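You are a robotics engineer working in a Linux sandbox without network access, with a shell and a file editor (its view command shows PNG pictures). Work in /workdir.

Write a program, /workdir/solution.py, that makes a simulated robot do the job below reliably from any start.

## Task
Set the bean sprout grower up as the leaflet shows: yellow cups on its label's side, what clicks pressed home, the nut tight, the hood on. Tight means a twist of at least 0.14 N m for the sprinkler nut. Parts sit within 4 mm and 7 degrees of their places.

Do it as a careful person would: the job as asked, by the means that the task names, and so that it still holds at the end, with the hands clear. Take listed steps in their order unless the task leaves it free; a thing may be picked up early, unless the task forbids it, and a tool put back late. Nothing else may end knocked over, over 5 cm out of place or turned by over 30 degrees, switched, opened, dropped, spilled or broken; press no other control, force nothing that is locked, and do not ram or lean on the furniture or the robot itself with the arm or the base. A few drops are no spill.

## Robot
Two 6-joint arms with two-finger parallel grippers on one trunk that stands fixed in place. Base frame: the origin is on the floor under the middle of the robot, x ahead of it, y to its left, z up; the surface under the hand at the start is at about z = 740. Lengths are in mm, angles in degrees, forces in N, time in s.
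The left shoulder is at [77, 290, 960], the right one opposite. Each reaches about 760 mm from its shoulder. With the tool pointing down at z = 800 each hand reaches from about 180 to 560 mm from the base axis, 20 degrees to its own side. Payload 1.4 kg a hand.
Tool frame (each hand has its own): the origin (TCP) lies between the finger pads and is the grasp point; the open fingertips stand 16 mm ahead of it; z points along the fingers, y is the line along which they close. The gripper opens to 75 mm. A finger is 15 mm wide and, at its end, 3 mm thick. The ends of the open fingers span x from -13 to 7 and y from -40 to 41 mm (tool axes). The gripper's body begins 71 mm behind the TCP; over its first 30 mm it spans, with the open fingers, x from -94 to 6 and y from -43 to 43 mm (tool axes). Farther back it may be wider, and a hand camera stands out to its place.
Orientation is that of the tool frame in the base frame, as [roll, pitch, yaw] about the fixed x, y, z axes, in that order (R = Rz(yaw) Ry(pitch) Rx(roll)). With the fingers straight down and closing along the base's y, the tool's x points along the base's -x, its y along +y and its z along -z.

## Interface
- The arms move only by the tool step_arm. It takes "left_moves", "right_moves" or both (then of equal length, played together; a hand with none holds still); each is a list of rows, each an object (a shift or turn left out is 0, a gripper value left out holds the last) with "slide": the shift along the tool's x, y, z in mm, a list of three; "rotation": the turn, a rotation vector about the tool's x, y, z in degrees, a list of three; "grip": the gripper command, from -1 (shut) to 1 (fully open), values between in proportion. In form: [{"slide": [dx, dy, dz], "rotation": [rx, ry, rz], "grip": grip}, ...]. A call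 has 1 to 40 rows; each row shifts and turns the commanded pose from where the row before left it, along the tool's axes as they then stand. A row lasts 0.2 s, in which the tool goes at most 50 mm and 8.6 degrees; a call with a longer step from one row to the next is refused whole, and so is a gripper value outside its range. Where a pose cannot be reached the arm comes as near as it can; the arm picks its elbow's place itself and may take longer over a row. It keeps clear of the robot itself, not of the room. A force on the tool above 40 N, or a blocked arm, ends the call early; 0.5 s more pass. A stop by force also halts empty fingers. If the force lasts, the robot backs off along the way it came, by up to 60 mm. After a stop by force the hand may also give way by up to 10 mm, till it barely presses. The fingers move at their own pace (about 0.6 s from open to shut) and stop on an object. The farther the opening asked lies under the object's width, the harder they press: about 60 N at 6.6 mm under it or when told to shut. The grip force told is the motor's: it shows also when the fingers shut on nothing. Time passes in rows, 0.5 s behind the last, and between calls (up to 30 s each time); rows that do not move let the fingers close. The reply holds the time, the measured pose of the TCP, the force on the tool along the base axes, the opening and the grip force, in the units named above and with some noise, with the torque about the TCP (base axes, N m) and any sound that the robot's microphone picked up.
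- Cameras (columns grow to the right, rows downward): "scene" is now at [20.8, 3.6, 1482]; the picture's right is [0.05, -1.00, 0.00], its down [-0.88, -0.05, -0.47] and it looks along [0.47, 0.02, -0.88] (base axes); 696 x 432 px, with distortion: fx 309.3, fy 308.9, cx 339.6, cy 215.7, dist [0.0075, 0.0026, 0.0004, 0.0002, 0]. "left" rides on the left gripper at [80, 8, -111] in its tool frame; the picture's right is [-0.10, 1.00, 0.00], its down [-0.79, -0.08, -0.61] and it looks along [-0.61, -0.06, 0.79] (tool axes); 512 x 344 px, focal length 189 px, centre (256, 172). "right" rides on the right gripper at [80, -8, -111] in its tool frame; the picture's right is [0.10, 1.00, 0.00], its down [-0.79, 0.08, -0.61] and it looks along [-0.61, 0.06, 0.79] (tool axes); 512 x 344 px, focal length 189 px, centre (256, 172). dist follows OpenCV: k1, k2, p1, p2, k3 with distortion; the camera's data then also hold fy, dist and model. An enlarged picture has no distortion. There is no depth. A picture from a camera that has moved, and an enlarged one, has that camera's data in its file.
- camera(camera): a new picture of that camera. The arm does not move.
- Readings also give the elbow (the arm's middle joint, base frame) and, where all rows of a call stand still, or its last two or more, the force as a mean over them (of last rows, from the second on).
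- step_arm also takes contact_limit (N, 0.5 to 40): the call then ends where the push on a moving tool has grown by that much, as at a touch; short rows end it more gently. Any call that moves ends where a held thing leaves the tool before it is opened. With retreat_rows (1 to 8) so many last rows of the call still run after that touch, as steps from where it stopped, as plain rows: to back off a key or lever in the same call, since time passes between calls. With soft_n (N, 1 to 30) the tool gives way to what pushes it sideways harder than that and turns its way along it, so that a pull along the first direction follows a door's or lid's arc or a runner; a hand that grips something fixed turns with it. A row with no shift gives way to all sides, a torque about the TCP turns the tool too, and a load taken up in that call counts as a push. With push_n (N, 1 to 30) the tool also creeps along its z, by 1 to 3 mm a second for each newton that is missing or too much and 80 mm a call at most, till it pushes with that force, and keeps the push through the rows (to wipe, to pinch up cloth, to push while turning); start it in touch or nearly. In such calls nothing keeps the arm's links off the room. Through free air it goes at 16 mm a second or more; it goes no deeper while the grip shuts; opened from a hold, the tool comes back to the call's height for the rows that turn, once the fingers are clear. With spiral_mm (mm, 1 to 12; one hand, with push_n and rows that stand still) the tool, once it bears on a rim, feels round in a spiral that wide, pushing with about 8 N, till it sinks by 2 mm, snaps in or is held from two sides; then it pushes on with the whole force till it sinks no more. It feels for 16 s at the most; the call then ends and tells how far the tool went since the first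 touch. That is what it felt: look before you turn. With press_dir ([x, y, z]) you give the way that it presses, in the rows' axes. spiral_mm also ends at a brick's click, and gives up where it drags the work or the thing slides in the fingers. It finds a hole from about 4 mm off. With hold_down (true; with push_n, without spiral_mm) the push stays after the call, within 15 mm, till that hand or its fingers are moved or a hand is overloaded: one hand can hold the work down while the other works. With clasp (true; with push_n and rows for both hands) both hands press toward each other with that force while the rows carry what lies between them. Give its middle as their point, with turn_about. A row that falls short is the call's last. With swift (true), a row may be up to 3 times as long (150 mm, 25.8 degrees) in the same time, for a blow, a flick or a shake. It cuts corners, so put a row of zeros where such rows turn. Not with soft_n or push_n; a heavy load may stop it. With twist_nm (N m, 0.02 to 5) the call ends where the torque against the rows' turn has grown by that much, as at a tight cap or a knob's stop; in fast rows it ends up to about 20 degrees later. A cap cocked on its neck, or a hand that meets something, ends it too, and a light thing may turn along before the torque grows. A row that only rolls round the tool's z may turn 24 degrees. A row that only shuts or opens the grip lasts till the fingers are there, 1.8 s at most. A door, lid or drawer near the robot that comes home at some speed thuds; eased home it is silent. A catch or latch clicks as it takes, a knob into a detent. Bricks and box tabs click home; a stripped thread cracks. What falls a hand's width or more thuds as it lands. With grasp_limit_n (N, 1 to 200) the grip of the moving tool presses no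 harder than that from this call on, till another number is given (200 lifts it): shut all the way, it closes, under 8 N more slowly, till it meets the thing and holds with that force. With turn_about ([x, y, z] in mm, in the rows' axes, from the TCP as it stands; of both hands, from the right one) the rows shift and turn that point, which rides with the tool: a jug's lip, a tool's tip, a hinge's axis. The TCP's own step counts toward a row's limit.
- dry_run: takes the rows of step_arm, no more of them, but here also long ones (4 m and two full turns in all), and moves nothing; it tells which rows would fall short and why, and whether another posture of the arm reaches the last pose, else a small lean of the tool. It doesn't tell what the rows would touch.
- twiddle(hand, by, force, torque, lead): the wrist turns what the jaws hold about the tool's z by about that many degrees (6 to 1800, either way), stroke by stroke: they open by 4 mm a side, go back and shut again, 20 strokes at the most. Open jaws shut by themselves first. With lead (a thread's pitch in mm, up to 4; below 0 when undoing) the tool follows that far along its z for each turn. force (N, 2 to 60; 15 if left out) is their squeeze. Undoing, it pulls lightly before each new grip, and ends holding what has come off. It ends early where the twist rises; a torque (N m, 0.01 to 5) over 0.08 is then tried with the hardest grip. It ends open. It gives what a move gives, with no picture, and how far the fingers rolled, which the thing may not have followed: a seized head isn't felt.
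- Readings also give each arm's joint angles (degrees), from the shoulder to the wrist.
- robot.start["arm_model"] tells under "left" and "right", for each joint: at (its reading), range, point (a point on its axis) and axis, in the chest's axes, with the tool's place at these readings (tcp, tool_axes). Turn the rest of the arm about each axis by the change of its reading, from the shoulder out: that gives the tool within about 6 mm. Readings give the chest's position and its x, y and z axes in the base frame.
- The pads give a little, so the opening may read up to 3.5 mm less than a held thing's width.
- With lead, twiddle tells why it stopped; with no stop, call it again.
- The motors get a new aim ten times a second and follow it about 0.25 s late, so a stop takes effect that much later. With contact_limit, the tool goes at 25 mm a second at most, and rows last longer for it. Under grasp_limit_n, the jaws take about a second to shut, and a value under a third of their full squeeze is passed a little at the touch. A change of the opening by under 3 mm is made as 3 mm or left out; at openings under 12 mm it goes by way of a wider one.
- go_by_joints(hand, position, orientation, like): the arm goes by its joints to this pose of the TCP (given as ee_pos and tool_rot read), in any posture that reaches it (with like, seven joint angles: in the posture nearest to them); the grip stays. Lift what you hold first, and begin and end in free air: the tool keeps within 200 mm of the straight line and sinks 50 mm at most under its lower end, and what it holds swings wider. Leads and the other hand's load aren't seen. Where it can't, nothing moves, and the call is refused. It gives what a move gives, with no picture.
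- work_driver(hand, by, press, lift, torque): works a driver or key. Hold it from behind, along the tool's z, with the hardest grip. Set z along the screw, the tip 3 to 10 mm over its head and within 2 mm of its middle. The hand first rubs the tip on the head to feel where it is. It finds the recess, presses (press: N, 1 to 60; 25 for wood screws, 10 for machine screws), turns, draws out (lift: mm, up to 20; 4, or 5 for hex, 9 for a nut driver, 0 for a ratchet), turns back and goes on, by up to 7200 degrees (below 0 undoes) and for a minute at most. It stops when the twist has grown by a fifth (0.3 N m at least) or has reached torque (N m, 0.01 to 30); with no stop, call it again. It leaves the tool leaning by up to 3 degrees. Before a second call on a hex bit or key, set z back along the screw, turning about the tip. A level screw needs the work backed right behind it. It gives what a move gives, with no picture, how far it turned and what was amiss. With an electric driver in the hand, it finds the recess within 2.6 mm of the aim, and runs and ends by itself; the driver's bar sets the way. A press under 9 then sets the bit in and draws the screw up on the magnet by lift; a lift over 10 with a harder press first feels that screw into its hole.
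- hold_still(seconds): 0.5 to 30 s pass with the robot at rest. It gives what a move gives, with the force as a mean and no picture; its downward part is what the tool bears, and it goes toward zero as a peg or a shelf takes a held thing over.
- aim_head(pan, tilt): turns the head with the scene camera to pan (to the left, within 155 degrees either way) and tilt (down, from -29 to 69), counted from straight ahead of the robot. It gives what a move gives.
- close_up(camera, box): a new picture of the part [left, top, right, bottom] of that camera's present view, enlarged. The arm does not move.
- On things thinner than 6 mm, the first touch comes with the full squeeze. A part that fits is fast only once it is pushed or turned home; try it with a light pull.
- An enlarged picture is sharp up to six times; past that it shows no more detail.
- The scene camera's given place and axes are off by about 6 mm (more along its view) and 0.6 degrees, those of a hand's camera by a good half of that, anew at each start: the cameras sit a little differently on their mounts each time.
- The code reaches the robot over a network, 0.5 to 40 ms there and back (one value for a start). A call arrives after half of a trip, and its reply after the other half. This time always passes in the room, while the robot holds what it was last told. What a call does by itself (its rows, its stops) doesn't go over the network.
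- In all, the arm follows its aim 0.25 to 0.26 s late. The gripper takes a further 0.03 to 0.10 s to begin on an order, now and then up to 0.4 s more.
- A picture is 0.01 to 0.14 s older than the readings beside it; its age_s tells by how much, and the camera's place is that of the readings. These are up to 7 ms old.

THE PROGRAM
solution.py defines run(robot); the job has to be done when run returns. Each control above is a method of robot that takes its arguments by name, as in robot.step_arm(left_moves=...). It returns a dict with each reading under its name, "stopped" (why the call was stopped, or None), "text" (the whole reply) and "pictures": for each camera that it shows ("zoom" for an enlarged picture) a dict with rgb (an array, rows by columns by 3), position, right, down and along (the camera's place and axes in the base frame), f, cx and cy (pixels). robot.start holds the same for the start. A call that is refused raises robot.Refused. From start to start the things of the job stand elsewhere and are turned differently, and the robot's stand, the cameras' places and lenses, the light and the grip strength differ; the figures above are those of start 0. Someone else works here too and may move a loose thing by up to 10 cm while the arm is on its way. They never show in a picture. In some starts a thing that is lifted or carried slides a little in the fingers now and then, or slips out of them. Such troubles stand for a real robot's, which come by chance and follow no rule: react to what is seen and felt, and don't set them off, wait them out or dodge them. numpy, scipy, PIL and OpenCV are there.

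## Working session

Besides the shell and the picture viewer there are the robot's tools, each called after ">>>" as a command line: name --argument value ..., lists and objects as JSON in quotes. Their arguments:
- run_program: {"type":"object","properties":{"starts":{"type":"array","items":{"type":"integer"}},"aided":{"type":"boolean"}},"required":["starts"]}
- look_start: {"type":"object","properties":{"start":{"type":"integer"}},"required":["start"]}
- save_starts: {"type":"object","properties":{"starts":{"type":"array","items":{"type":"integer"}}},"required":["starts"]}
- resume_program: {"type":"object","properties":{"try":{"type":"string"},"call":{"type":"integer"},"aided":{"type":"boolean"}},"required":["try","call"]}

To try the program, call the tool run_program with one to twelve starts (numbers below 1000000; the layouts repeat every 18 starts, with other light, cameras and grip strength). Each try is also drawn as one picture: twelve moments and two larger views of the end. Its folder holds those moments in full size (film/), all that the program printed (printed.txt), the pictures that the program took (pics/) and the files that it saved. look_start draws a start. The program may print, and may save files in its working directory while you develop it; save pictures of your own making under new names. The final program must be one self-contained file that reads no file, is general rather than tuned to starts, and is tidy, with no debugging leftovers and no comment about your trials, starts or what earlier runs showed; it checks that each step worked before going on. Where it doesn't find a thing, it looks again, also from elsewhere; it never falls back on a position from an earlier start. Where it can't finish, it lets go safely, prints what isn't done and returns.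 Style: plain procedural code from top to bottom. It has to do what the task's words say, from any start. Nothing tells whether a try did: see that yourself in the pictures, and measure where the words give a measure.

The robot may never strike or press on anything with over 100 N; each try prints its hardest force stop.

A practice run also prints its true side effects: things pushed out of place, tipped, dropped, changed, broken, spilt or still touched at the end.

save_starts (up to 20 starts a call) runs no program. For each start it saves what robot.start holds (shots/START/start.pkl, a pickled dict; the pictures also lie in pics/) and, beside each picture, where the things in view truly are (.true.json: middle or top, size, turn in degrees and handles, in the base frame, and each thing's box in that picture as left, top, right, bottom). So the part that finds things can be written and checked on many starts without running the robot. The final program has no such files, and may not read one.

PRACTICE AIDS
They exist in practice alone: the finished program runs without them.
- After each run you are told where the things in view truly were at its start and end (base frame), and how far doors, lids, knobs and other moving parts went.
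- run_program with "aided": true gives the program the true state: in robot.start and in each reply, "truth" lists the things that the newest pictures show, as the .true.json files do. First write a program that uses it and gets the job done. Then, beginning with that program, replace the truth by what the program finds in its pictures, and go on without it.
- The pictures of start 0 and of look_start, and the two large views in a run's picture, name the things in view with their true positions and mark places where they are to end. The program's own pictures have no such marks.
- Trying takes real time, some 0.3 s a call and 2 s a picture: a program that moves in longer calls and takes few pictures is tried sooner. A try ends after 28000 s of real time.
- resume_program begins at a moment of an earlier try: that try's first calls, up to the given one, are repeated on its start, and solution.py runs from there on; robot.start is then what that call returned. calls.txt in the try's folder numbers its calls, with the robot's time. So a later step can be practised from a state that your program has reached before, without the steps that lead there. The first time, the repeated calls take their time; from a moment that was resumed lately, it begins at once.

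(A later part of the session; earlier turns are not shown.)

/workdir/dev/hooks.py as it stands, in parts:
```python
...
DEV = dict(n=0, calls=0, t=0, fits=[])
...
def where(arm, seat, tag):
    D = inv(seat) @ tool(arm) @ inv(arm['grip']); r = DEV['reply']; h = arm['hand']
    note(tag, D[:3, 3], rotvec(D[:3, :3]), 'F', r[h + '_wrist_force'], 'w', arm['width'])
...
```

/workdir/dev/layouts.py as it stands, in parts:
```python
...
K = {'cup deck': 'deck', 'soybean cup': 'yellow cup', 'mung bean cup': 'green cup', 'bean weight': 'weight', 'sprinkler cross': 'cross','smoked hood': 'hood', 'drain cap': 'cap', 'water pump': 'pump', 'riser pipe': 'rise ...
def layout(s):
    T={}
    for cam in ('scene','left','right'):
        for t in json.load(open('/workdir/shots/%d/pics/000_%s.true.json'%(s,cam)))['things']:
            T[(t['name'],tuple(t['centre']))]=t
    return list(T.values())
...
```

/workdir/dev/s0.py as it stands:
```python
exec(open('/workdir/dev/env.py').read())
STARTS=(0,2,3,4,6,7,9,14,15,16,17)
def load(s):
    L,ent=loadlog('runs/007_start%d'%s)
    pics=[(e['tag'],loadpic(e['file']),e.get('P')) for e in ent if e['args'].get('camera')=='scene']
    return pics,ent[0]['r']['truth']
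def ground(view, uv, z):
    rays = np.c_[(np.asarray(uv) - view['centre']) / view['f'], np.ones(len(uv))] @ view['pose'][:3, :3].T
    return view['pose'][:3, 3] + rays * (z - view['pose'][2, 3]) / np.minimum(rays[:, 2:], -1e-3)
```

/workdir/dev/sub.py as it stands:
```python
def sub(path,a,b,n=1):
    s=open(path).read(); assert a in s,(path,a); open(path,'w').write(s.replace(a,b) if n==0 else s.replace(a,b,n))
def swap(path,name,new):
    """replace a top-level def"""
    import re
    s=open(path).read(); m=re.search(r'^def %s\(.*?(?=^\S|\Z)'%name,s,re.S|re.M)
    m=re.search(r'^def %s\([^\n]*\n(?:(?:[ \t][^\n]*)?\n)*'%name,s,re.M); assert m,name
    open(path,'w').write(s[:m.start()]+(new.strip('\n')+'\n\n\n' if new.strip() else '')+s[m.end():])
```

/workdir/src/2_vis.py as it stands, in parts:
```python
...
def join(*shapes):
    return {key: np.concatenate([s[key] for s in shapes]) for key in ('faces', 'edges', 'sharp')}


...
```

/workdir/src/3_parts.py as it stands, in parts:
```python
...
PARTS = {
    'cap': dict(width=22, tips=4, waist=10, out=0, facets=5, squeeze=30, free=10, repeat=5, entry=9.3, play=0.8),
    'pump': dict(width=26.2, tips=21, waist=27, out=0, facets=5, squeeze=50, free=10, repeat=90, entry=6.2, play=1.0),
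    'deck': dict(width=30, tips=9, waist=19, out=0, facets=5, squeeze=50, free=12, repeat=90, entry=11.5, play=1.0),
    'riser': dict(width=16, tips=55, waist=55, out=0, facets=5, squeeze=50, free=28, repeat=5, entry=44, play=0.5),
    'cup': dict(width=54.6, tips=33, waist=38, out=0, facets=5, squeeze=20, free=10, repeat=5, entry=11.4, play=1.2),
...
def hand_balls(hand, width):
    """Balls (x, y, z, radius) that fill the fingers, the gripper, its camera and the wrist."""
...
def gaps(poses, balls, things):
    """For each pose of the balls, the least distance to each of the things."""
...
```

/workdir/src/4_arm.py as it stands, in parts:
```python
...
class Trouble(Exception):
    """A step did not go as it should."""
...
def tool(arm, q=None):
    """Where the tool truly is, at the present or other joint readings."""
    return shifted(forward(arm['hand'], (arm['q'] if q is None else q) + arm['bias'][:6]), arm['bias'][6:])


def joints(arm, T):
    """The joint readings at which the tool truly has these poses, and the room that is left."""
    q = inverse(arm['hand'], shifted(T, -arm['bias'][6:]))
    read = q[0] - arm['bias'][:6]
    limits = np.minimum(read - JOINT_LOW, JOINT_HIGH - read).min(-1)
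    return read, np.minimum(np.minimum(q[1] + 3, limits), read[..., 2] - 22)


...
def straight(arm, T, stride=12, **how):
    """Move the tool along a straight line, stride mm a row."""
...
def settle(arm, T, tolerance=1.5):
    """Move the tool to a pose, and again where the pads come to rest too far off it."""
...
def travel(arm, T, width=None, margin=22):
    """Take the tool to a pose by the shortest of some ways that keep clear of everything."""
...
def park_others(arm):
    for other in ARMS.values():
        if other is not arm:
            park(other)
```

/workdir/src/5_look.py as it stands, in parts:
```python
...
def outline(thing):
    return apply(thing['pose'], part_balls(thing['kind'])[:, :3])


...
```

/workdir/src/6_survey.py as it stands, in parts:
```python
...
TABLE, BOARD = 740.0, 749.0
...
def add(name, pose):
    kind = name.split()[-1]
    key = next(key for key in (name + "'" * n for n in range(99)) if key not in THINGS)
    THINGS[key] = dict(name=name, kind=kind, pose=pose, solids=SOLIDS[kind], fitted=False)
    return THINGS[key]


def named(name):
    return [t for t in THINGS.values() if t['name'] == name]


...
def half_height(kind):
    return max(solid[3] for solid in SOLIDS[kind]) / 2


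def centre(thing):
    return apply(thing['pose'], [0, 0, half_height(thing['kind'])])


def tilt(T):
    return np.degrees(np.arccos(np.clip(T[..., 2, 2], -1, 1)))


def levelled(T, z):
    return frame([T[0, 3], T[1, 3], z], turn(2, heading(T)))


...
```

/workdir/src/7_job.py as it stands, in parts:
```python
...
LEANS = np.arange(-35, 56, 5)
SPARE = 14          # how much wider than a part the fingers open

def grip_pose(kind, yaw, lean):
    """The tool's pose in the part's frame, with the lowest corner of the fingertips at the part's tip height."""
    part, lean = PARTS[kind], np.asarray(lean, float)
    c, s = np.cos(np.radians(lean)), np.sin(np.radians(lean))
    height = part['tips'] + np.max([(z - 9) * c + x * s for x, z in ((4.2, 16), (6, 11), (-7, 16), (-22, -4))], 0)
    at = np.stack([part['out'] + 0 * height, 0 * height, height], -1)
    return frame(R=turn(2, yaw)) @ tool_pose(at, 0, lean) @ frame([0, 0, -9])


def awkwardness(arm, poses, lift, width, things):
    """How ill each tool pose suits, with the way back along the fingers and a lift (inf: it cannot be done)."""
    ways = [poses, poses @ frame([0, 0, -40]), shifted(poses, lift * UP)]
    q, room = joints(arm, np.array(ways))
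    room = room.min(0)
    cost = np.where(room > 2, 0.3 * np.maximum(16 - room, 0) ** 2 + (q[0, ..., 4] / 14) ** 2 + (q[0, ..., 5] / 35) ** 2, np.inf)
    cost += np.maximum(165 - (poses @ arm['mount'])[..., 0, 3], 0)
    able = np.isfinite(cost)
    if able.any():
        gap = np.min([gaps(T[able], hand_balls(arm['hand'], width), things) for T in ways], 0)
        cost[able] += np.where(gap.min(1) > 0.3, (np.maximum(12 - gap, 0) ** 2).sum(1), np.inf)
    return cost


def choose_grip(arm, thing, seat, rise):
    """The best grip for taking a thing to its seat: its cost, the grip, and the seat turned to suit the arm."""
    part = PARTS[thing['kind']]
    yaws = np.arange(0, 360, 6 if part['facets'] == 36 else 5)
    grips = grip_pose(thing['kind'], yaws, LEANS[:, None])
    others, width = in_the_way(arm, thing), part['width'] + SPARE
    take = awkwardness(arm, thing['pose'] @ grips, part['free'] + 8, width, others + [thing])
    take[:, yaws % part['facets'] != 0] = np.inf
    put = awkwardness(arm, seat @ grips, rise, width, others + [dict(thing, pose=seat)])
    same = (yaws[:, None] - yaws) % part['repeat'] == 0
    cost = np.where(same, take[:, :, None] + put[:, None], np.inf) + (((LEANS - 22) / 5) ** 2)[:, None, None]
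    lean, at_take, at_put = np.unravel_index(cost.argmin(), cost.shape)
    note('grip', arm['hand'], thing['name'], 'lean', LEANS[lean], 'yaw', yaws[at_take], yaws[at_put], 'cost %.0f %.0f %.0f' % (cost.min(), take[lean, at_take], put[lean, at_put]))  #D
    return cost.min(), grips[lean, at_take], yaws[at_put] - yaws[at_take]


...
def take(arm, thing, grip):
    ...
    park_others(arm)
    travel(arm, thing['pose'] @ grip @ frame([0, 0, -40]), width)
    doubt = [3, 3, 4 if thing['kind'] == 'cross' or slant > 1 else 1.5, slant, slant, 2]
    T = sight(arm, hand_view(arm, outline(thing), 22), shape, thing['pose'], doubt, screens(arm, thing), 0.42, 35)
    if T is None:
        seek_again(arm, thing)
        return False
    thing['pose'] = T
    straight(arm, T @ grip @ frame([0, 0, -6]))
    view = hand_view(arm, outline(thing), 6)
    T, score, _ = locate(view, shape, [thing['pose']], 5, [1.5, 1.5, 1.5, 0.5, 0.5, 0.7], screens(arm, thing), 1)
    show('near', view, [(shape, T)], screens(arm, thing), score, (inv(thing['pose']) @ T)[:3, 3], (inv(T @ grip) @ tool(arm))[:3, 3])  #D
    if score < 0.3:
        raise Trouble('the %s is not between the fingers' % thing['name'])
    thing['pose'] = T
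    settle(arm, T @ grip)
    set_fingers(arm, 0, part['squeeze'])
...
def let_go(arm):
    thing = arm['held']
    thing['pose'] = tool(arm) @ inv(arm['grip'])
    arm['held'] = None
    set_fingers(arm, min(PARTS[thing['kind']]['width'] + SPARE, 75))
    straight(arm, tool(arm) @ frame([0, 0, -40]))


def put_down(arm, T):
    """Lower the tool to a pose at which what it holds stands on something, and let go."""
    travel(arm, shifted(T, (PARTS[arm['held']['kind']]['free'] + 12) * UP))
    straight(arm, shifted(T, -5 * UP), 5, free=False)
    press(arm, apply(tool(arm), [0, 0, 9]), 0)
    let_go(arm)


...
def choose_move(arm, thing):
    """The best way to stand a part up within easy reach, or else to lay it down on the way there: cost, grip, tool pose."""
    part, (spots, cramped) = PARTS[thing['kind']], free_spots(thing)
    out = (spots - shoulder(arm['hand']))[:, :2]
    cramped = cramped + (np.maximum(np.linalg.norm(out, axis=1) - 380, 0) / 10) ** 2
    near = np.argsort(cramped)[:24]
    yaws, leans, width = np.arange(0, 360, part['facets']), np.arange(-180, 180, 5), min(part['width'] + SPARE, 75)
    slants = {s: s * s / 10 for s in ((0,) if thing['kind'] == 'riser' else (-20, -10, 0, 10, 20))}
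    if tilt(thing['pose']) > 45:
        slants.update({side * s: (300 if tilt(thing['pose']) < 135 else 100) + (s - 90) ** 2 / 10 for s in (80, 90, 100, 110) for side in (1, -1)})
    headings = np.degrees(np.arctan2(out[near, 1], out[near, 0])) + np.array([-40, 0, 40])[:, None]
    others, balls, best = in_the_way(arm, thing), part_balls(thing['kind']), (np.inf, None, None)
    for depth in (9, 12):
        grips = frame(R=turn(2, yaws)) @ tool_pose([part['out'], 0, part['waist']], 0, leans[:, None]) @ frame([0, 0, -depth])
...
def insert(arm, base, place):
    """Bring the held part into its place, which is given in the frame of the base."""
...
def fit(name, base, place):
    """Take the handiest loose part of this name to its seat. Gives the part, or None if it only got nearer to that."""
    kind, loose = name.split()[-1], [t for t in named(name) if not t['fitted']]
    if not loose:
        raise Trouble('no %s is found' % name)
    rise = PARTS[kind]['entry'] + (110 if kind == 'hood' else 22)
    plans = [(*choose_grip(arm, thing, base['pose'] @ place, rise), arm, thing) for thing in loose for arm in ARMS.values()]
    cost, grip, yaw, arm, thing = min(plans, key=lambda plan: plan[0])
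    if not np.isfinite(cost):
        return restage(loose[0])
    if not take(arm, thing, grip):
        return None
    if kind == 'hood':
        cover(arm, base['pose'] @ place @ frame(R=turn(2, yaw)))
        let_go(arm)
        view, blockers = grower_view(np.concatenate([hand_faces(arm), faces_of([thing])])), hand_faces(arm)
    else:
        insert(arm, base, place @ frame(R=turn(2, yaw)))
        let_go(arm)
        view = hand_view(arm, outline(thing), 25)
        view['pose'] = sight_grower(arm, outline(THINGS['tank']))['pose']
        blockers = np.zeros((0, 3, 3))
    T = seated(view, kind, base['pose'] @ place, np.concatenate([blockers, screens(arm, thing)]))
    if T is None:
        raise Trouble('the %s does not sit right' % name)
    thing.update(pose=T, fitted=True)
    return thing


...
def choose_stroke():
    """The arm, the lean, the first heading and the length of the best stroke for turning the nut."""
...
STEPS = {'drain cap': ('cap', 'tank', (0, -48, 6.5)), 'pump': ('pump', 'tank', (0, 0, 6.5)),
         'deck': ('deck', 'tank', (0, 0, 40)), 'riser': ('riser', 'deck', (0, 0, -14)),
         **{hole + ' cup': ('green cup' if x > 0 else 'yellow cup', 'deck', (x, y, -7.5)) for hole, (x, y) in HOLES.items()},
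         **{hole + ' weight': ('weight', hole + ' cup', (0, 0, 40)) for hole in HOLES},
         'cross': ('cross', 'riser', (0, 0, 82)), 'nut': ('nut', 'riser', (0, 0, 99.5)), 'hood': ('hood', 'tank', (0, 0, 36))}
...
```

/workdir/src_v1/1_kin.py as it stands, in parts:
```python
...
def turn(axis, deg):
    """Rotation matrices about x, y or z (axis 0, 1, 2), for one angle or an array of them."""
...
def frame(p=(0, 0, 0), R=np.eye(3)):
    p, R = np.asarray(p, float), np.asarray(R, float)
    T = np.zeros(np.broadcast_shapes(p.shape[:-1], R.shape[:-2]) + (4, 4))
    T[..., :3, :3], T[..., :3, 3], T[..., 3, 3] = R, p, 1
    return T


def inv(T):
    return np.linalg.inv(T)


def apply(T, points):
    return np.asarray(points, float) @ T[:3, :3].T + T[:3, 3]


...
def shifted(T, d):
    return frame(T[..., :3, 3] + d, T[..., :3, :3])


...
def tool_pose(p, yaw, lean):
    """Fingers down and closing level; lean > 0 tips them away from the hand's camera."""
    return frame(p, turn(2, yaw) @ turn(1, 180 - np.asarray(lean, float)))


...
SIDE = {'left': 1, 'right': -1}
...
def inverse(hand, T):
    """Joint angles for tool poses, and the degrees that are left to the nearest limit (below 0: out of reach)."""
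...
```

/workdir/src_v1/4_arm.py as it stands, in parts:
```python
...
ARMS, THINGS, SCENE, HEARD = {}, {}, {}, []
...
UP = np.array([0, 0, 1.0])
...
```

```bash
cd /workdir && cat dev/hooks.py dev/layouts.py dev/sub.py dev/tr.sh dev/env.py; ls runs | tail -20
```

```text
# ================================================================ development hooks
import pickle, time
np.set_printoptions(precision=2, suppress=True, linewidth=200)
DEV = dict(n=0, calls=0, t=0, fits=[])
def note(*a):
    with open('trace.txt', 'a') as f: print('[%d %.0fs]' % (DEV['calls'], DEV['t']), *a, file=f)
def begin_log(robot):
    for name in ('step_arm', 'go_by_joints', 'close_up', 'camera', 'aim_head', 'hold_still', 'twiddle'):
        def wrap(f):
            def g(**k):
                DEV['calls'] += 1
                r = f(**k)
                if 'truth' in r: DEV['truth'] = r['truth']
                return r
            return g
        setattr(robot, name, wrap(getattr(robot, name)))
def log_reply(arm, control, reply):
    DEV['t'] = reply['t']; DEV['reply'] = reply
    extra = [l for l in reply['text'].split('\n') if l.split(':')[0] not in reply and 'joints allow' not in l and l.strip()]
    if np.abs(arm['q'] - arm['aim']).max() > 8 and control == 'step_arm':
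        note('LAG', arm['q'], arm['aim'], [l for l in reply['text'].split('\n') if not l.startswith(('left', 'right', 'chest', 'head'))], reply[arm['hand'] + '_wrist_force'])
    known = ('t', 'stopped', 'text', 'pictures', 'truth', 'chest position', 'chest axes', 'head pan, tilt')
    extra += ['%s=%s' % kv for kv in reply.items() if kv[0] not in known and not kv[0].startswith(('left', 'right'))]
    extra = [e for e in extra if not e.startswith(('stops so far', 'stopped in'))]
    if reply['stopped'] or extra: note('REPLY', control, reply['stopped'], extra)
def where(arm, seat, tag):
    D = inv(seat) @ tool(arm) @ inv(arm['grip']); r = DEV['reply']; h = arm['hand']
    note(tag, D[:3, 3], rotvec(D[:3, :3]), 'F', r[h + '_wrist_force'], 'w', arm['width'])
def show(tag, view, items, blockers, score, *more):
    DEV['n'] += 1
    im = np.ascontiguousarray((255 * (view['rgb'] / 255.) ** 0.7).astype(np.uint8)[..., ::-1])
    for shape, T in items:
        p, _ = edge_points(view, shape, T, blockers, 250)
        for u in pixels(view, apply(inv(view['pose']) @ T, p)):
            cv2.circle(im, tuple(np.round(u * 16).astype(int).tolist()), 8, (255, 255, 0), -1, cv2.LINE_AA, 4)
    cv2.imwrite('v%03d_%s.jpg' % (DEV['n'], tag), im)
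    note('v%03d' % DEV['n'], tag, '%.2f' % score, *more)
    with open('fits.pkl', 'ab') as f:
        pickle.dump(dict(n=DEV['n'], tag=tag, call=DEV['calls'], pose=view['pose'], T=items[0][1], score=score,
                         things={k: (t['kind'], t['pose'], t['fitted']) for k, t in THINGS.items()},
                         arms={h: dict(tool=tool(a), width=a['width'], q=a['q'], held=a['held'] and a['held']['name']) for h, a in ARMS.items()},
                         f=view['f'], centre=view['centre']), f)
def checkpoint(name, done):
    state = dict(calls=DEV['calls'], things=THINGS, done=done, heard=HEARD, scene={k: v if k != 'lens' else dict({a: v[a] for a in ('f', 'size', 'centre', 'pose', 'grey')}, tone=v['tone'].clip(0, 255).astype(np.uint8)) for k, v in SCENE.items() if k != 'robot'},
                 arms={h: {k: (v if k != 'lens' else {a: v[a] for a in ('f', 'size', 'centre')}) for k, v in a.items() if k != 'robot'} for h, a in ARMS.items()})
    pickle.dump(state, open('state_%04d_%s.pkl' % (DEV['calls'], name.replace(' ', '_')), 'wb'))
    note('checkpoint', name)
STATE = None
def resume(robot, done):
    if STATE is None: return False
    import base64
    s = pickle.loads(base64.b64decode(STATE)); THINGS.update(s['things']); SCENE.update(s['scene']); SCENE['robot'] = robot; done.update(s['done']); SCENE['lens']['tone'] = np.float32(SCENE['lens']['tone']); DEV['calls'] = s['calls']
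    for h, a in s['arms'].items(): ARMS[h] = dict(a, robot=robot)
    if 'robot' not in THINGS: THINGS['robot'] = dict(name='robot', kind='robot', pose=frame(), fitted=False)
    for t in THINGS.values(): t['solids'] = SOLIDS.get(t['kind'], t.get('solids'))
    return True
def truth_nut(robot, gap, skew):
    d = {t['name'][-5:]: t['yaw'] for t in DEV.get('truth', []) if any(k in t['name'] for k in ('nut', 'cross', 'tank', 'riser'))}
    note('gap %.2f skew %.1f' % (gap, skew), d, 'rel', (d.get('r nut', 0) - d.get(' pipe', 0) + 180) % 360 - 180)

NAMES = {'cup deck': 'deck', 'soybean cup': 'yellow cup', 'mung bean cup': 'green cup', 'bean weight': 'weight', 'sprinkler cross': 'cross','smoked hood': 'hood', 'drain cap': 'cap', 'water pump': 'pump', 'riser pipe': 'riser', 'sprinkler nut': 'nut'}
def report(robot):
    note('stock', 'missing', missing(), '; '.join('%s %s %.0f' % (k, centre(t).round().astype(int).tolist(), tilt(t['pose'])) for k, t in THINGS.items() if t['name'] in KIT))
_new_arm = new_arm
def new_arm(robot, hand):
    return _new_arm(robot, hand) if STATE is None else None
import json,glob
K = {'cup deck': 'deck', 'soybean cup': 'yellow cup', 'mung bean cup': 'green cup', 'bean weight': 'weight', 'sprinkler cross': 'cross','smoked hood': 'hood', 'drain cap': 'cap', 'water pump': 'pump', 'riser pipe': 'riser', 'sprinkler nut': 'nut'}
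def layout(s):
    T={}
    for cam in ('scene','left','right'):
        for t in json.load(open('/workdir/shots/%d/pics/000_%s.true.json'%(s,cam)))['things']:
            T[(t['name'],tuple(t['centre']))]=t
    return list(T.values())
if __name__=='__main__':
  for s in range(18):
    L=layout(s); out=[]
    for t in L:
        if t['name'] in K:
            k=K[t['name']]
            out.append('%s(%d,%d%s%s)'%({'yellow cup':'Y','green cup':'G','weight':'W'}.get(k,k),t['centre'][0],t['centre'][1],' t%d'%t['tilt'] if t['tilt'] else '', ' y%d'%t['yaw'] if k in ('cross','deck','hood') and t['yaw']!=-90 else ''))
    print(s,' '.join(o for o in sorted(out) if not o.startswith(('riser','deck','hood')) or ' ' in o), 'N%d'%len(out) if len(out)<15 else '', set(t['name'] for t in L if t['name'] not in K) if s==0 else '')
def sub(path,a,b,n=1):
    s=open(path).read(); assert a in s,(path,a); open(path,'w').write(s.replace(a,b) if n==0 else s.replace(a,b,n))
def swap(path,name,new):
    """replace a top-level def"""
    import re
    s=open(path).read(); m=re.search(r'^def %s\(.*?(?=^\S|\Z)'%name,s,re.S|re.M)
    m=re.search(r'^def %s\([^\n]*\n(?:(?:[ \t][^\n]*)?\n)*'%name,s,re.M); assert m,name
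    open(path,'w').write(s[:m.start()]+(new.strip('\n')+'\n\n\n' if new.strip() else '')+s[m.end():])
#!/bin/sh
# tr.sh run pattern-from [lines] : compact trace
f=$(ls -d runs/$1*)/trace.txt
awk -v p="$2" 'index($0,p){on=1} on' $f | grep -v -E "${X:-chi |travel |\] miss |\] line |\] press |checkpoint}" | sed -E 's/ +/ /g; s/\[ /[/g; s/np.float64//g' | cut -c1-${W:-170} | head -${3:-40}
import sys
for f in ('src/1_kin.py','src/2_vis.py','src/3_parts.py','dev/tools.py'):
    s=open('/workdir/'+f).read()
    if f.endswith('2_vis.py'): s=s.replace("    return points[keep], unit(step[keep])","    view['dbg']=index[keep],share[keep]\n    return points[keep], unit(step[keep])")
    exec(s)
020_start1
021_start1
022_start1
023_start1
024_start1
025_start1
026_start1
027_start1
028_start1
029_start16
029_start2
029_start4
029_start7
030_start16
031_start16
032_start16
033_start16
034_start16
035_start16
036_start16
```

```bash
cd /workdir && cat dev/s6.py; ls shots | tr '\n' ' '; python3 dev/layouts.py; python3 - <<'E'
import json
d=json.load(open('shots/3/pics/000_scene.true.json'))
for t in d['things']:
    if t.get('tilt'): print(t)
E
```

```text
exec(open('/workdir/dev/s0.py').read())
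import time
exec(open('src/4_arm.py').read()); exec(open('src/5_look.py').read()); exec(open('src/6_survey.py').read())
LOG=[];IMS=[];DEV={}
def show(tag,view,items,blockers,score,*more):
    LOG.append(tag)
    if VERB: print('      ',tag,'%.2f'%score,*more)
    if VERB: IMS.append((overlay(view,items,1,0.8,blockers),'%s %.2f'%(tag,score)))
def note(*a): print(*a)
def scene_view(points,margin):
    best=None; LOG.append('pic')
    for t,p,_ in PICS:
        v=make_view(p,SCENE['pose']) if False else dict(f=p['f'],centre=np.array([p['cx'],p['cy']]),size=np.array(p['rgb'].shape[1::-1]))
        seen=apply(inv(SCENE['pose']),points); uv=pixels(v,seen); pad=0.55*margin*v['f']/seen[:,2:]
        if margin==0: ok=t=='tile'; key=-np.abs(uv.mean(0)-v['size']/2).sum()
        else: ok=(uv-pad>0).all() and (uv+pad<v['size']).all(); key=v['f']-0.3*np.abs(uv.mean(0)-v['size']/2).sum()
        if ok and (best is None or key>best[0]): best=key,p
    p=best[1] if best else PICS[0][1]
    if margin and margin<90 and len(points)==1 and p['f']<1000: p=dict(p,rgb=p['rgb']*0)
    return make_view(p,SCENE['pose'])
class R:
    def camera(self,camera): return dict(pictures=dict(scene=PICS[0][1]))
K = {'cup deck': 'deck', 'soybean cup': 'yellow cup', 'mung bean cup': 'green cup', 'bean weight': 'weight', 'sprinkler cross': 'cross','smoked hood': 'hood', 'drain cap': 'cap', 'water pump': 'pump', 'riser pipe': 'riser', 'sprinkler nut': 'nut'}
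VERB='v' in sys.argv
for s in [int(a) for a in sys.argv[1:] if a!='v'] or STARTS:
    PICS,truth=load(s); THINGS.clear(); SCENE.clear(); SCENE['robot']=R(); LOG.clear(); t0=time.time()
    add('robot',frame()); add('table',frame([500,0,TABLE]))
    survey(0.55)
    B=[t for t in truth if t['name']=='riser pipe'][0]['centre']; B=np.array([B[0]-30,B[1]-362,749]); F=frame(B)@inv(THINGS['board']['pose'])
    out=[]
    for t in truth:
        if t['name'] in K and named(K[t['name']]):
            c=min(named(K[t['name']]),key=lambda o:np.linalg.norm(centre(o)-t['centre'])); e=apply(F,centre(c))-t['centre']
            if np.abs(e).max()>3.5 or abs(tilt(c['pose'])-t['tilt'])>5: out.append('%s %s tilt %.0f/%.0f'%(c['name'],e.round(0),tilt(c['pose']),t['tilt']))
    print(s,'board off',(THINGS['board']['pose'][:3,3]-B).round(1),'%.2f'%heading(THINGS['board']['pose']),'tank',((F@THINGS['tank']['pose'])[:3,3]-B).round(1),'%.1f'%heading(F@THINGS['tank']['pose']),'missing',missing(),'pics',LOG.count('pic'),'%.0fs'%(time.time()-t0),'\n    ',out,flush=True)
if VERB: IMS=[x for x in IMS if x[1].split()[0] in os.environ.get("K",x[1]).split()]; sheet([i[97:337,178:518] for i,_ in IMS],"/tmp/a.png",4,[l for _,l in IMS])
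0 1 10 11 12 13 14 15 16 17 2 3 4 5 6 7 8 9 0 G(305,240) G(306,-241) W(243,77 t24) W(255,2) W(305,-76) W(305,155) Y(287,322) Y(329,-155) cap(515,-393) cross(305,-355) nut(450,-389) pump(505,402)  {'grey sprouter board'}
1 G(265,291) G(287,-250) W(216,-71) W(255,1) W(255,78) W(257,168) Y(255,-160) Y(322,474) cap(340,-355) cross(255,-355) nut(470,-392) pump(588,330)  
2 G(255,-200) G(255,238) W(190,109 t20) W(206,38) W(207,-115) W(255,-26) Y(248,512) Y(290,-107) cap(378,-436 t90) cross(255,-305) nut(447,-303) pump(276,320)  
3 G(255,-250) G(336,402) W(191,-84 t22) W(211,149) W(255,1) W(255,78) Y(255,-160) Y(302,496) cap(487,-431 t90) cross(255,-355) nut(335,-420 t35) pump(510,381)  
4 G(255,340) G(290,-145) W(201,245) W(227,176) W(255,101) W(288,25) Y(255,-60) Y(268,502) cap(441,-296) cross(255,-255) nut(509,-304) pump(575,385)  
5 G(286,460) G(305,-250) W(261,84) W(287,-79) W(305,155) W(347,15) Y(305,-160) Y(440,475) cap(547,-409) cross(305,-355) nut(566,-353) pump(574,348)  
6 G(405,-250) G(405,240) W(375,152) W(379,74) W(404,-90) W(405,1) Y(405,-160) Y(432,363) cap(662,-402) cross(405,-355) deck(552,195 y-95) nut(561,-405) pump(661,387)  
7 G(305,-300) G(332,436) W(240,122 t20) W(243,0 t25) W(277,-124) W(336,20) Y(296,243) Y(305,-210) cap(569,-413) cross(305,-405) nut(513,-470 t37) pump(451,429)  
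8 G(255,-250) G(255,240) W(208,77) W(215,-45) W(244,168) W(291,-3) Y(286,468) Y(288,-171) cap(356,-356) cross(255,-355) nut(446,-377) pump(392,426 t14)  
9 G(255,-350) G(255,140) W(255,-176) W(255,-99) W(288,-15) W(306,67) Y(255,-260) Y(304,370) cap(454,-535 t90) cross(255,-455) nut(386,-521 t16) pump(467,272)  
10 G(355,-250) G(360,219) W(289,89 t20) W(340,-4) W(375,85) W(378,-84) Y(334,343) Y(355,-160) cap(440,-404) cross(355,-355) nut(606,-394) pump(442,433 t16)  
11 G(355,-250) G(440,381) W(291,150 t22) W(335,-5) W(355,-76) W(355,78) Y(346,256) Y(353,-148) cap(536,-408) cross(355,-355) nut(599,-378) pump(354,364)  
12 G(294,202) G(305,-300) W(242,28 t23) W(279,-115) W(315,-47) W(344,108) Y(305,-210) Y(380,320) cap(403,-426) cross(305,-405) nut(522,-423) pump(604,309 t17)  
13 G(255,-250) G(305,225) W(213,-8) W(255,155) W(292,-79) W(299,61) Y(255,-160) Y(311,369) cap(348,-391) cross(255,-355) nut(476,-421 t16) pump(598,379)  
14 G(305,-300) G(305,190) W(277,-126) W(279,-37) W(344,113) W(348,37) Y(305,-210) Y(373,439) cap(502,-438) cross(305,-405) nut(556,-458) pump(603,321 t16)  
15 G(355,-300) G(439,318) W(291,-51 t21) W(328,137) W(355,28) W(386,-51) Y(348,258) Y(366,-183) cap(502,-504 t180) cross(355,-405) nut(550,-470 t37) pump(420,411)  
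16 G(355,-200) G(396,346) W(292,229 t23) W(329,147) W(355,-26) W(395,60) Y(375,-108) Y(428,451) cap(571,-322) cross(355,-305) nut(524,-345) pump(745,306)  
17 G(355,-200) G(442,481 t14) W(304,2) W(313,271) W(355,128) W(371,-34) Y(338,365) Y(355,-110) cap(583,-313) cross(355,-305) nut(590,-371 t33) pump(737,425)  
{'name': 'bean weight', 'centre': [191.0, -84.0, 762.0], 'size': [46.0, 46.0, 31.0], 'yaw': -148.0, 'tilt': 22, 'foot_top_z': [736.0, 788.0], 'box': [380, 263, 398, 275]}
{'name': 'drain cap', 'centre': [487.0, -431.0, 751.0], 'size': [22.0, 22.0, 20.0], 'yaw': 179.0, 'tilt': 90, 'foot_top_z': [738.0, 764.0], 'box': [515, 196, 526, 205]}
{'name': 'sprinkler nut', 'centre': [335.0, -420.0, 751.0], 'size': [30.0, 30.0, 15.0], 'yaw': 1.0, 'tilt': 35, 'foot_top_z': [737.0, 766.0], 'box': [514, 243, 525, 255]}
```

```bash
cd /workdir && cp -r src src_v2 && python3 - <<'E'
import sys; sys.path.insert(0,'dev')
from sub import *
J='src/7_job.py'
swap(J,'grip_pose','''
def grip_pose(kind, yaw, lean, raised=0):
    """The tool's pose in the part's frame, with the lowest corner of the fingertips at the part's tip height."""
    part, lean = PARTS[kind], np.asarray(lean, float)
    c, s = np.cos(np.radians(lean)), np.sin(np.radians(lean))
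    height = part['tips'] + raised + np.max([(z - 9) * c + x * s for x, z in ((4.2, 16), (6, 11), (-7, 16), (-22, -4))], 0)
    at = np.stack([part['out'] + 0 * height, 0 * height, height], -1)
    return frame(R=turn(2, yaw)) @ tool_pose(at, 0, lean) @ frame([0, 0, -9])
''')
swap(J,'awkwardness','''
def awkwardness(arm, poses, lift, width, things):
    """How ill each tool pose suits, with the way back along the fingers and a lift (inf: it cannot be done)."""
    ways = [poses, poses @ frame([0, 0, -40]), shifted(poses, lift * UP)]
    q, room = joints(arm, np.array(ways))
    q, room = q[0], room.min(0)
    cost = 0.3 * np.maximum(16 - room, 0) ** 2 + (q[..., 4] / 14) ** 2 + (q[..., 5] / 35) ** 2
    cost = np.where(room > 2, cost + np.maximum(-SIDE[arm['hand']] * q[..., 0] - 45, 0) ** 2 / 20, np.inf)
    able = np.isfinite(cost)
    if able.any():
        gap = np.min([gaps(T[able], hand_balls(arm['hand'], width), things) for T in ways], 0)
        lines_of_sight = np.concatenate([np.linspace([0, 0, 9, 20], [80, 0, z, 0], 12) for z in (-111, -151)])
        clear = (gap.min(1) > 0.3) & (gaps(poses[able], lines_of_sight, named('robot'))[:, 0] > 0)
        cost[able] += np.where(clear, (np.maximum(12 - gap, 0) ** 2).sum(1), np.inf)
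    return cost
''')
sub(J,"""    grips = grip_pose(thing['kind'], yaws, LEANS[:, None])
""","""    flat = thing['pose'][2, 3] + part['tips'] < BOARD + 1.5 and part['tips'] < 1.5
    grips = grip_pose(thing['kind'], yaws, LEANS[:, None], 1.5 - part['tips'] if flat else 0)
""")
sub(J,"straight(arm, T @ grip @ frame([0, 0, -6]))","settle(arm, T @ grip @ frame([0, 0, -6]), 4)")
E
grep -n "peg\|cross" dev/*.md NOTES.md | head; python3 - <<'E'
import json
for s in (0,4):
  d=json.load(open('/workdir/shots/%d/pics/000_scene.true.json'%s))
  for t in d['things']:
    if 'cross' in t['name'] or 'board' in t['name'] or 'riser' in t['name'] or 'hood' in t['name'] or 'deck' in t['name']: print(t)
E
cat dev/tools.py | head -60
```

```text
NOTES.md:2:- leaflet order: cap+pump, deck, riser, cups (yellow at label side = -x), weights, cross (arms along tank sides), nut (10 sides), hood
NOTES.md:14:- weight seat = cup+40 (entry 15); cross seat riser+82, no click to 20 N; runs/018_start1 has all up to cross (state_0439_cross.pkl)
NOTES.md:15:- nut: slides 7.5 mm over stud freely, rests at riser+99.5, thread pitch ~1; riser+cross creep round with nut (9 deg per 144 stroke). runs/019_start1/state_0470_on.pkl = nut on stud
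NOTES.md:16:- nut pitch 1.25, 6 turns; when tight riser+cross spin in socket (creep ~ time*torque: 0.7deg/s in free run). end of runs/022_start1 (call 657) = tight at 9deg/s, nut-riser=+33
{'name': 'cup deck', 'centre': [451.0, 197.0, 764.0], 'size': [159.0, 159.0, 30.0], 'yaw': -90.0, 'tilt': 0, 'foot_top_z': [749.0, 779.0], 'box': [241, 176, 306, 228]}
{'name': 'sprinkler cross', 'centre': [305.0, -355.0, 762.0], 'size': [90.0, 90.0, 10.0], 'yaw': -90.0, 'tilt': 0, 'foot_top_z': [757.0, 767.0], 'box': [475, 242, 515, 278]}
{'name': 'smoked hood', 'centre': [480.0, -222.0, 813.0], 'size': [181.0, 181.0, 129.0], 'yaw': -90.0, 'tilt': 0, 'foot_top_z': [749.0, 878.0], 'box': [397, 146, 486, 229]}
{'name': 'riser pipe', 'centre': [450.0, 362.0, 802.0], 'size': [16.0, 16.0, 107.0], 'yaw': -90.0, 'tilt': 0, 'foot_top_z': [749.0, 856.0], 'box': [200, 173, 217, 196]}
{'name': 'grey sprouter board', 'centre': [420.0, 0.0, 754.0], 'size': [820.0, 340.0, 29.0], 'yaw': -90.0, 'tilt': 0, 'foot_top_z': [740.0, 769.0], 'box': [178, 157, 519, 285]}
{'name': 'cup deck', 'centre': [430.0, 325.0, 764.0], 'size': [159.0, 159.0, 30.0], 'yaw': -90.0, 'tilt': 0, 'foot_top_z': [749.0, 779.0], 'box': [243, 144, 314, 201]}
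{'name': 'sprinkler cross', 'centre': [255.0, -255.0, 762.0], 'size': [90.0, 90.0, 10.0], 'yaw': -90.0, 'tilt': 0, 'foot_top_z': [757.0, 767.0], 'box': [452, 266, 490, 303]}
{'name': 'smoked hood', 'centre': [430.0, -122.0, 813.0], 'size': [181.0, 181.0, 129.0], 'yaw': -90.0, 'tilt': 0, 'foot_top_z': [749.0, 878.0], 'box': [389, 167, 480, 250]}
{'name': 'riser pipe', 'centre': [400.0, 462.0, 802.0], 'size': [16.0, 16.0, 107.0], 'yaw': -90.0, 'tilt': 0, 'foot_top_z': [749.0, 856.0], 'box': [225, 153, 234, 167]}
{'name': 'grey sprouter board', 'centre': [370.0, 100.0, 754.0], 'size': [820.0, 340.0, 29.0], 'yaw': -90.0, 'tilt': 0, 'foot_top_z': [740.0, 769.0], 'box': [186, 134, 499, 314]}
import json,glob,pickle,os,sys
from PIL import Image, ImageDraw
np.set_printoptions(precision=2,suppress=True,linewidth=200)
def loadpic(path):
    d=json.load(open(path[:-4]+'.json')); d['rgb']=np.array(Image.open(path).convert('RGB')); return d
def loadlog(run):
    L=pickle.load(open(run+'/log.pkl','rb'))
    files=sorted(f for f in glob.glob(run+'/pics/*.png') if not os.path.basename(f).startswith('000'))
    files.sort(key=lambda f:int(os.path.basename(f).split('_')[0]))
    ent=[e for e in L if e['name'] in('camera','close_up')]
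    assert len(ent)==len(files),(len(ent),len(files))
    for e,f in zip(ent,files): e['file']=f
    return L,ent
def overlay(view,items,scale=2,gamma=1.0,blockers=None):
    rgb=(255*(view['rgb']/255.)**gamma).astype(np.uint8)
    im=cv2.resize(rgb,None,fx=scale,fy=scale,interpolation=cv2.INTER_CUBIC)
    for shape,T in items:
        p,_=edge_points(view,shape,T,blockers,300)
        for u in (pixels(view,apply(inv(view['pose'])@T,p))+0.5)*scale-0.5:
            cv2.circle(im,tuple(np.round(u*16).astype(int)),10,(0,255,255),-1,cv2.LINE_AA,4)
    return im
def sheet(ims,out,cols=2,labels=None):
    W=max(i.shape[1] for i in ims);H=max(i.shape[0] for i in ims)
    m=Image.new('RGB',(W*cols,H*((len(ims)+cols-1)//cols)))
    for k,i in enumerate(ims):
        i=Image.fromarray(i)
        if labels: ImageDraw.Draw(i).text((2,2),str(labels[k]),fill=(255,0,255))
        m.paste(i,((k%cols)*W,(k//cols)*H))
    m.save(out)
def ray_z(view,uv,z,T=np.eye(4)):
    C=inv(T)@view['pose']; d=C[:3,:3]@np.r_[(np.array(uv)-view['centre'])/view['f'],1]
    return C[:3,3]+d*(z-C[2,3])/d[2]
def fit_dims(build,par,free,views,Ts,doubt,rounds=(6,5,4,3,3,2,2),blockers=None):
    par=dict(par)
    for span in rounds:
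        S=build(**par);rows=[];off=[];wt=[]
        dS=[build(**{**par,k:par[k]+0.01}) for k in free]
        for i,v in enumerate(views):
            p,d=edge_points(v,S,Ts[i],blockers[i] if blockers else None,700);ix,sh=v['dbg']
            C=inv(v['pose'])@Ts[i];seen=apply(C,p);uv,n=edge_normals(v,seen,d@C[:3,:3].T)
            o,w=find_edges(v,uv,n,span)
            pull=v['f']/seen[:,2:]*np.c_[n,-(n*seen[:,:2]).sum(1)/seen[:,2]]@C[:3,:3]
            J=np.zeros((len(p),len(free)+6*len(views)))
            for k,s in enumerate(dS):
                e=s['edges'][ix];J[:,k]=((e[:,0]+sh[:,None]*(e[:,1]-e[:,0])-p)/0.01*pull).sum(1)
            J[:,len(free)+6*i:len(free)+6*i+6]=np.c_[pull,np.radians(np.cross(p,pull))]
            rows.append(J);off.append(o);wt.append(w)
        J=np.concatenate(rows);o=np.concatenate(off);w0=np.concatenate(wt)
        P=np.diag(1/np.r_[np.full(len(free),1.5),np.tile(doubt,len(views))]**2);x=np.zeros(J.shape[1])
        for width in (.7*span,.4*span,.3*span):
            w=0.3*w0/(1+((o-J@x)/width)**2)**2;H=J.T@(w[:,None]*J)+P;x=np.linalg.solve(H,J.T@(w*o))
        for k,n in enumerate(free): par[n]+=x[k]
        for i in range(len(views)):
            s=x[len(free)+6*i:][:6];Ts[i]=Ts[i]@frame(s[:3],rotmat(s[3:]))
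    sd=np.sqrt(np.diag(np.linalg.inv(H)))
    print(' '.join('%s=%.2f(%.2f)'%(n,par[n],sd[k]) for k,n in enumerate(free)),'score %.2f'%np.mean(w0*np.exp(-((o-J@x)/1.2)**2)))
    return par,Ts
CAM={h:frame([80,8*s,-111],Rotation.from_matrix([[-.0975*s,-.787,-.6092],[.9952,-.077*s,-.0597*s],[0,-.6122,.7907]]).as_matrix()) for h,s in SIDE.items()}
def fit_shared(build,par,free,views,group,Ts,doubt,rounds=(6,5,4,3,3,2,2),blockers=None,extra=None,sd0=1.5,priors=None,count=500):
    """views[i] sees the shape build(**par,**extra[i]) at Ts[group[i]]"""grep: dev/*.md: No such file or directory
```

```bash
cd /workdir && python3 - <<'E'
import sys; sys.path.insert(0,'dev')
from sub import *
J='src/7_job.py'
sub(J,"""    flat = thing['pose'][2, 3] + part['tips'] < BOARD + 1.5 and part['tips'] < 1.5
    grips = grip_pose(thing['kind'], yaws, LEANS[:, None], 1.5 - part['tips'] if flat else 0)
""","""    off_its_peg = thing['kind'] == 'cross' and thing['pose'][2, 3] < BOARD + 4
    grips = grip_pose(thing['kind'], yaws, LEANS[:, None], 2.5 * off_its_peg)
""")
sub(J,"""    cramped = cramped + (np.maximum(np.linalg.norm(out, axis=1) - 380, 0) / 10) ** 2
""","""    cramped = cramped + (np.maximum(np.abs(np.linalg.norm(out, axis=1) - 355) - 30, 0) / 10) ** 2
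""")
swap(J,'restage','''
def restage(things):
    """Move one of some parts that no single grip takes to the seat."""
    plans = [(*choose_move(arm, thing), arm, thing) for thing in things for arm in ARMS.values()]
    cost, grip, down, arm, thing = min(plans, key=lambda plan: plan[0])
    if not np.isfinite(cost):
        raise Trouble('no hand can take the %s' % thing['name'])
    if take(arm, thing, grip):
        goal = down @ inv(grip) @ arm['grip']
        put_down(arm, frame(goal[:3, 3], down[:3, :3]))
        seek_again(arm, thing)
''')
sub(J,"return restage(loose[0])","return restage(loose)")
E
cat > dev/plan.py <<'E'
# offline planning test: python3 dev/plan.py [pSEED] [v] layouts...
import sys,time
sys.path.insert(0,'/workdir/dev')
for f in ('1_kin','2_vis','3_parts','4_arm','5_look','6_survey','7_job'): exec(open('/workdir/src/%s.py'%f).read())
from layouts import layout,K
np.set_printoptions(precision=1,suppress=True,linewidth=200)
VERB='v' in sys.argv; DEV={}; OUT=[]
SEED=[int(a[1:]) for a in sys.argv[1:] if a[0]=='p']
def note(*a):
    if VERB and a[0] in ('grip','move','strokes') or a[0]=='travel' and float(a[-1].split()[-1])>8: print('    ',*a)
def glide(arm,path,rest=2,width=None,free=True):
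    arm['q']=path[-1]
    if width is not None: arm['width']=width
def sample(view,image,points): return np.ones(points.shape[:-1]),None
def painted(view,c): return None
def set_fingers(arm,w,s=200): arm['width']=w
def press(*a): pass
def seek_again(arm,thing):
    T=thing['pose']
    if tilt(T)<30: thing['pose']=levelled(T,T[2,3]+3)
    thing['pose']=shifted(thing['pose'],(( BOARD if (np.abs(apply(inv(THINGS['board']['pose']),T[:3,3])[:2])<[170,410]).all() else TABLE)+2-outline(thing)[:,2].min())*UP)
    OUT.append('RESTAGE %s->%s t%.0f'%(thing['name'],centre(thing)[:2].round(),tilt(thing['pose'])))
def take(arm,thing,grip):
    part=PARTS[thing['kind']]; width=min(part['width']+SPARE,75); T=thing['pose']
    park_others(arm); travel(arm,T@grip@frame([0,0,-40]),width); straight(arm,T@grip)
    arm['held'],arm['grip'],arm['taken'],arm['width']=thing,grip,tool(arm),part['width']
    straight(arm,shifted(tool(arm),(part['free']+8)*UP)); return True
def build(s,rng=None):
    THINGS.clear(); L=layout(s); SCENE['lens']=None
    add('robot',frame()); add('table',frame([500,0,TABLE]))
    B=[t for t in L if t['name']=='riser pipe'][0]['centre']; B=np.array([B[0]-30,B[1]-362,749])
    add('board',frame(B)); add('basket',frame([B[0]+220,B[1]+550,740],turn(2,90)));add('leaflet',frame([B[0]+LEAF[0],B[1]+LEAF[1],740],turn(1,29.5)))
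    SCENE['tank']=frame(B+[60,0,0]); add('tank',SCENE['tank'])['fitted']=True
    for t in L:
        if t['name'] in K:
            n=K[t['name']]; k=n.split()[-1]; c=np.array(t['centre']); R=turn(2,t['yaw'])
            if t['tilt']:
                d=c[:2]-B[:2]; e=np.abs(d)-[170,410]; a=(0 if d[0]>0 else 180) if e[0]>e[1] else (90 if d[1]>0 else -90)
                if t['tilt']>60: a=t['yaw']
                R=turn(2,a)@turn(1,t['tilt'])@turn(2,t['yaw'])
            th=add(n,frame(c,R)@frame([0,0,-half_height(k)]))
            if k=='riser': add('holder',levelled(th['pose'],BOARD))
            if k=='cross': add('peg',levelled(th['pose'],BOARD))
    for h in SIDE:
        q=inverse(h,tool_pose([315,110*SIDE[h],975],0,0))[0]
        ARMS[h]=dict(hand=h,q=q,aim=q,width=75,held=None,grip=None,sag=np.zeros(6),bias=np.zeros(9) if rng is None else rng.normal(size=9)*[.6,.6,.6,1.5,1.5,2.5,2,2,2],mount=frame([80,8*SIDE[h],-111]))
LEAF=(330,0)
def job(s,rng=None):
    build(s,rng); done={'tank':THINGS['tank']}; OUT.clear()
    for step,(name,base,at) in STEPS.items():
        kind=name.split()[-1]; rise=PARTS[kind]['entry']+(110 if kind=='hood' else 22)
        for k in range(4):
          try:
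            loose=[t for t in named(name) if not t['fitted']]; seat=done[base]['pose']@frame(at)
            plans=[(*choose_grip(arm,t,seat,rise),arm,t) for t in loose for arm in ARMS.values()]
            cost,grip,yaw,arm,thing=min(plans,key=lambda p:p[0])
            if not np.isfinite(cost): restage(loose); continue
            if cost>400: OUT.append('%s cost %.0f'%(step,cost))
            take(arm,thing,grip); seat=seat@frame(R=turn(2,yaw))
            travel(arm,seat@frame([0,0,rise])@grip,margin=15 if kind=='hood' else 22); straight(arm,seat@grip); let_go(arm)
            thing.update(pose=done[base]['pose']@frame(at),fitted=True); done[step]=thing
            if kind=='nut':
                a,lean,first,length=choose_stroke(); ys=np.arange(first-length,first,3)
                q=joints(a,frame(thing['pose'][:3,3])@grip_pose('nut',ys,lean+0*ys))[0]
                OUT.append('stroke %s lean %d len %d q3min %.0f'%(a['hand'],lean,length,q[:,2].min()))
            break
          except Trouble as e:
            OUT.append('%s TROUBLE %s'%(step,e)); break
        if step not in done: OUT.append('FAILED '+step); break
    print(s,'; '.join(OUT),flush=True)
if __name__=='__main__':
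  for s in [int(a) for a in sys.argv[1:] if a.isdigit()] or range(18):
    job(s,np.random.default_rng(SEED[0]*100+s) if SEED else None)
E
grep -h -E "leaflet|basket" runs/029_start7/trace.txt | head -3; python3 - <<'E'
import pickle,glob,numpy as np
np.set_printoptions(precision=1,suppress=True)
for f in glob.glob('/workdir/runs/029_start*/state*drain_cap.pkl'):
    s=pickle.load(open(f,'rb'))
    print(f,[(k,s['things'][k]['pose'][:3,3]-s['things']['board']['pose'][:3,3], s['things'][k]['pose'][:2,0]) for k in ('leaflet','basket') if k in s['things']])
E
```

```text
[10 11s] v002 basket 0.64
[10 11s] v003 leaflet 0.81
/workdir/runs/029_start4/state_0071_drain_cap.pkl [('leaflet', array([227.1, -16.9,  -7.3]), array([0.9, 0. ])), ('basket', array([233.1, 549.8,  -8.8]), array([1., 0.]))]
/workdir/runs/029_start2/state_0083_drain_cap.pkl [('leaflet', array([221.2, -69.8,  -9.8]), array([0.9, 0.1])), ('basket', array([223.5, 550.2,  -8.2]), array([ 1., -0.]))]
/workdir/runs/029_start16/state_0079_drain_cap.pkl [('leaflet', array([191.3, -31.6,  -8.7]), array([ 0.9, -0. ])), ('basket', array([217.5, 551.9,  -8.4]), array([1., 0.]))]
/workdir/runs/029_start7/state_0097_drain_cap.pkl [('leaflet', array([223.9,  31.8, -10.4]), array([ 0.9, -0.1])), ('basket', array([218.8, 550.6,  -8.2]), array([1., 0.]))]
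```

```bash
cd /workdir && sed -i 's/LEAF=(330,0)/LEAF=(200,0)/; s/740\],turn(2,90)))/740]))/' dev/plan.py && (time python3 dev/plan.py 0 1 2 3 4 5 6 7 8 > /tmp/p1.txt 2>&1 & python3 dev/plan.py 9 10 11 12 13 14 15 16 17 > /tmp/p2.txt 2>&1; wait; cat /tmp/p1.txt /tmp/p2.txt)
```

```text
     travel right [516.9  37.8 864.2] len 443 lack 17.5
0 far left cup TROUBLE no free way for the right arm; FAILED far left cup
1 stroke left lean 20 len 162 q3min 54
     travel right [467.3  87.3 864.2] len 579 lack 11.9
2 RESTAGE cap->[ 357. -538.] t0; RESTAGE weight->[275. 541.] t0; stroke left lean 20 len 162 q3min 69
3 RESTAGE cap->[ 240. -573.] t0; RESTAGE weight->[ 270. -545.] t0; stroke left lean 20 len 162 q3min 54
4 stroke left lean 20 len 162 q3min 80
     travel right [516.9  37.8 864.2] len 452 lack 15.6
     travel left [516.9 -37.8 864.2] len 651 lack 18.8
5 far right cup TROUBLE no free way for the left arm; FAILED far right cup
6 stroke left lean 50 len 108 q3min 34
     travel right [517.3 -11.5 864.4] len 490 lack 9.5
7 stroke right lean 20 len 162 q3min 46
8 stroke left lean 20 len 162 q3min 54
9 RESTAGE cap->[ 210. -630.] t90; RESTAGE cap->[ 268. -627.] t0; stroke right lean 20 len 162 q3min 79
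10 stroke left lean 35 len 114 q3min 31
11 stroke left lean 35 len 114 q3min 31
     travel right [517.3 -11.5 864.4] len 490 lack 9.5
12 stroke right lean 20 len 162 q3min 46
13 stroke left lean 20 len 162 q3min 54
     travel right [517.3 -11.5 864.4] len 490 lack 9.5
14 stroke right lean 20 len 162 q3min 46
     travel right [566.1 -12.2 863.9] len 489 lack 10.3
     travel left [565.  -87.1 862.9] len 538 lack 16.5
15 RESTAGE cap->[ 210. -570.] t100; RESTAGE cap->[ 213. -571.] t0; far right cup TROUBLE no free way for the left arm; FAILED far right cup
16 stroke left lean 30 len 129 q3min 33
17 stroke left lean 30 len 129 q3min 33
real	2m58.893s
user	2m50.622s
sys	0m6.280s
```

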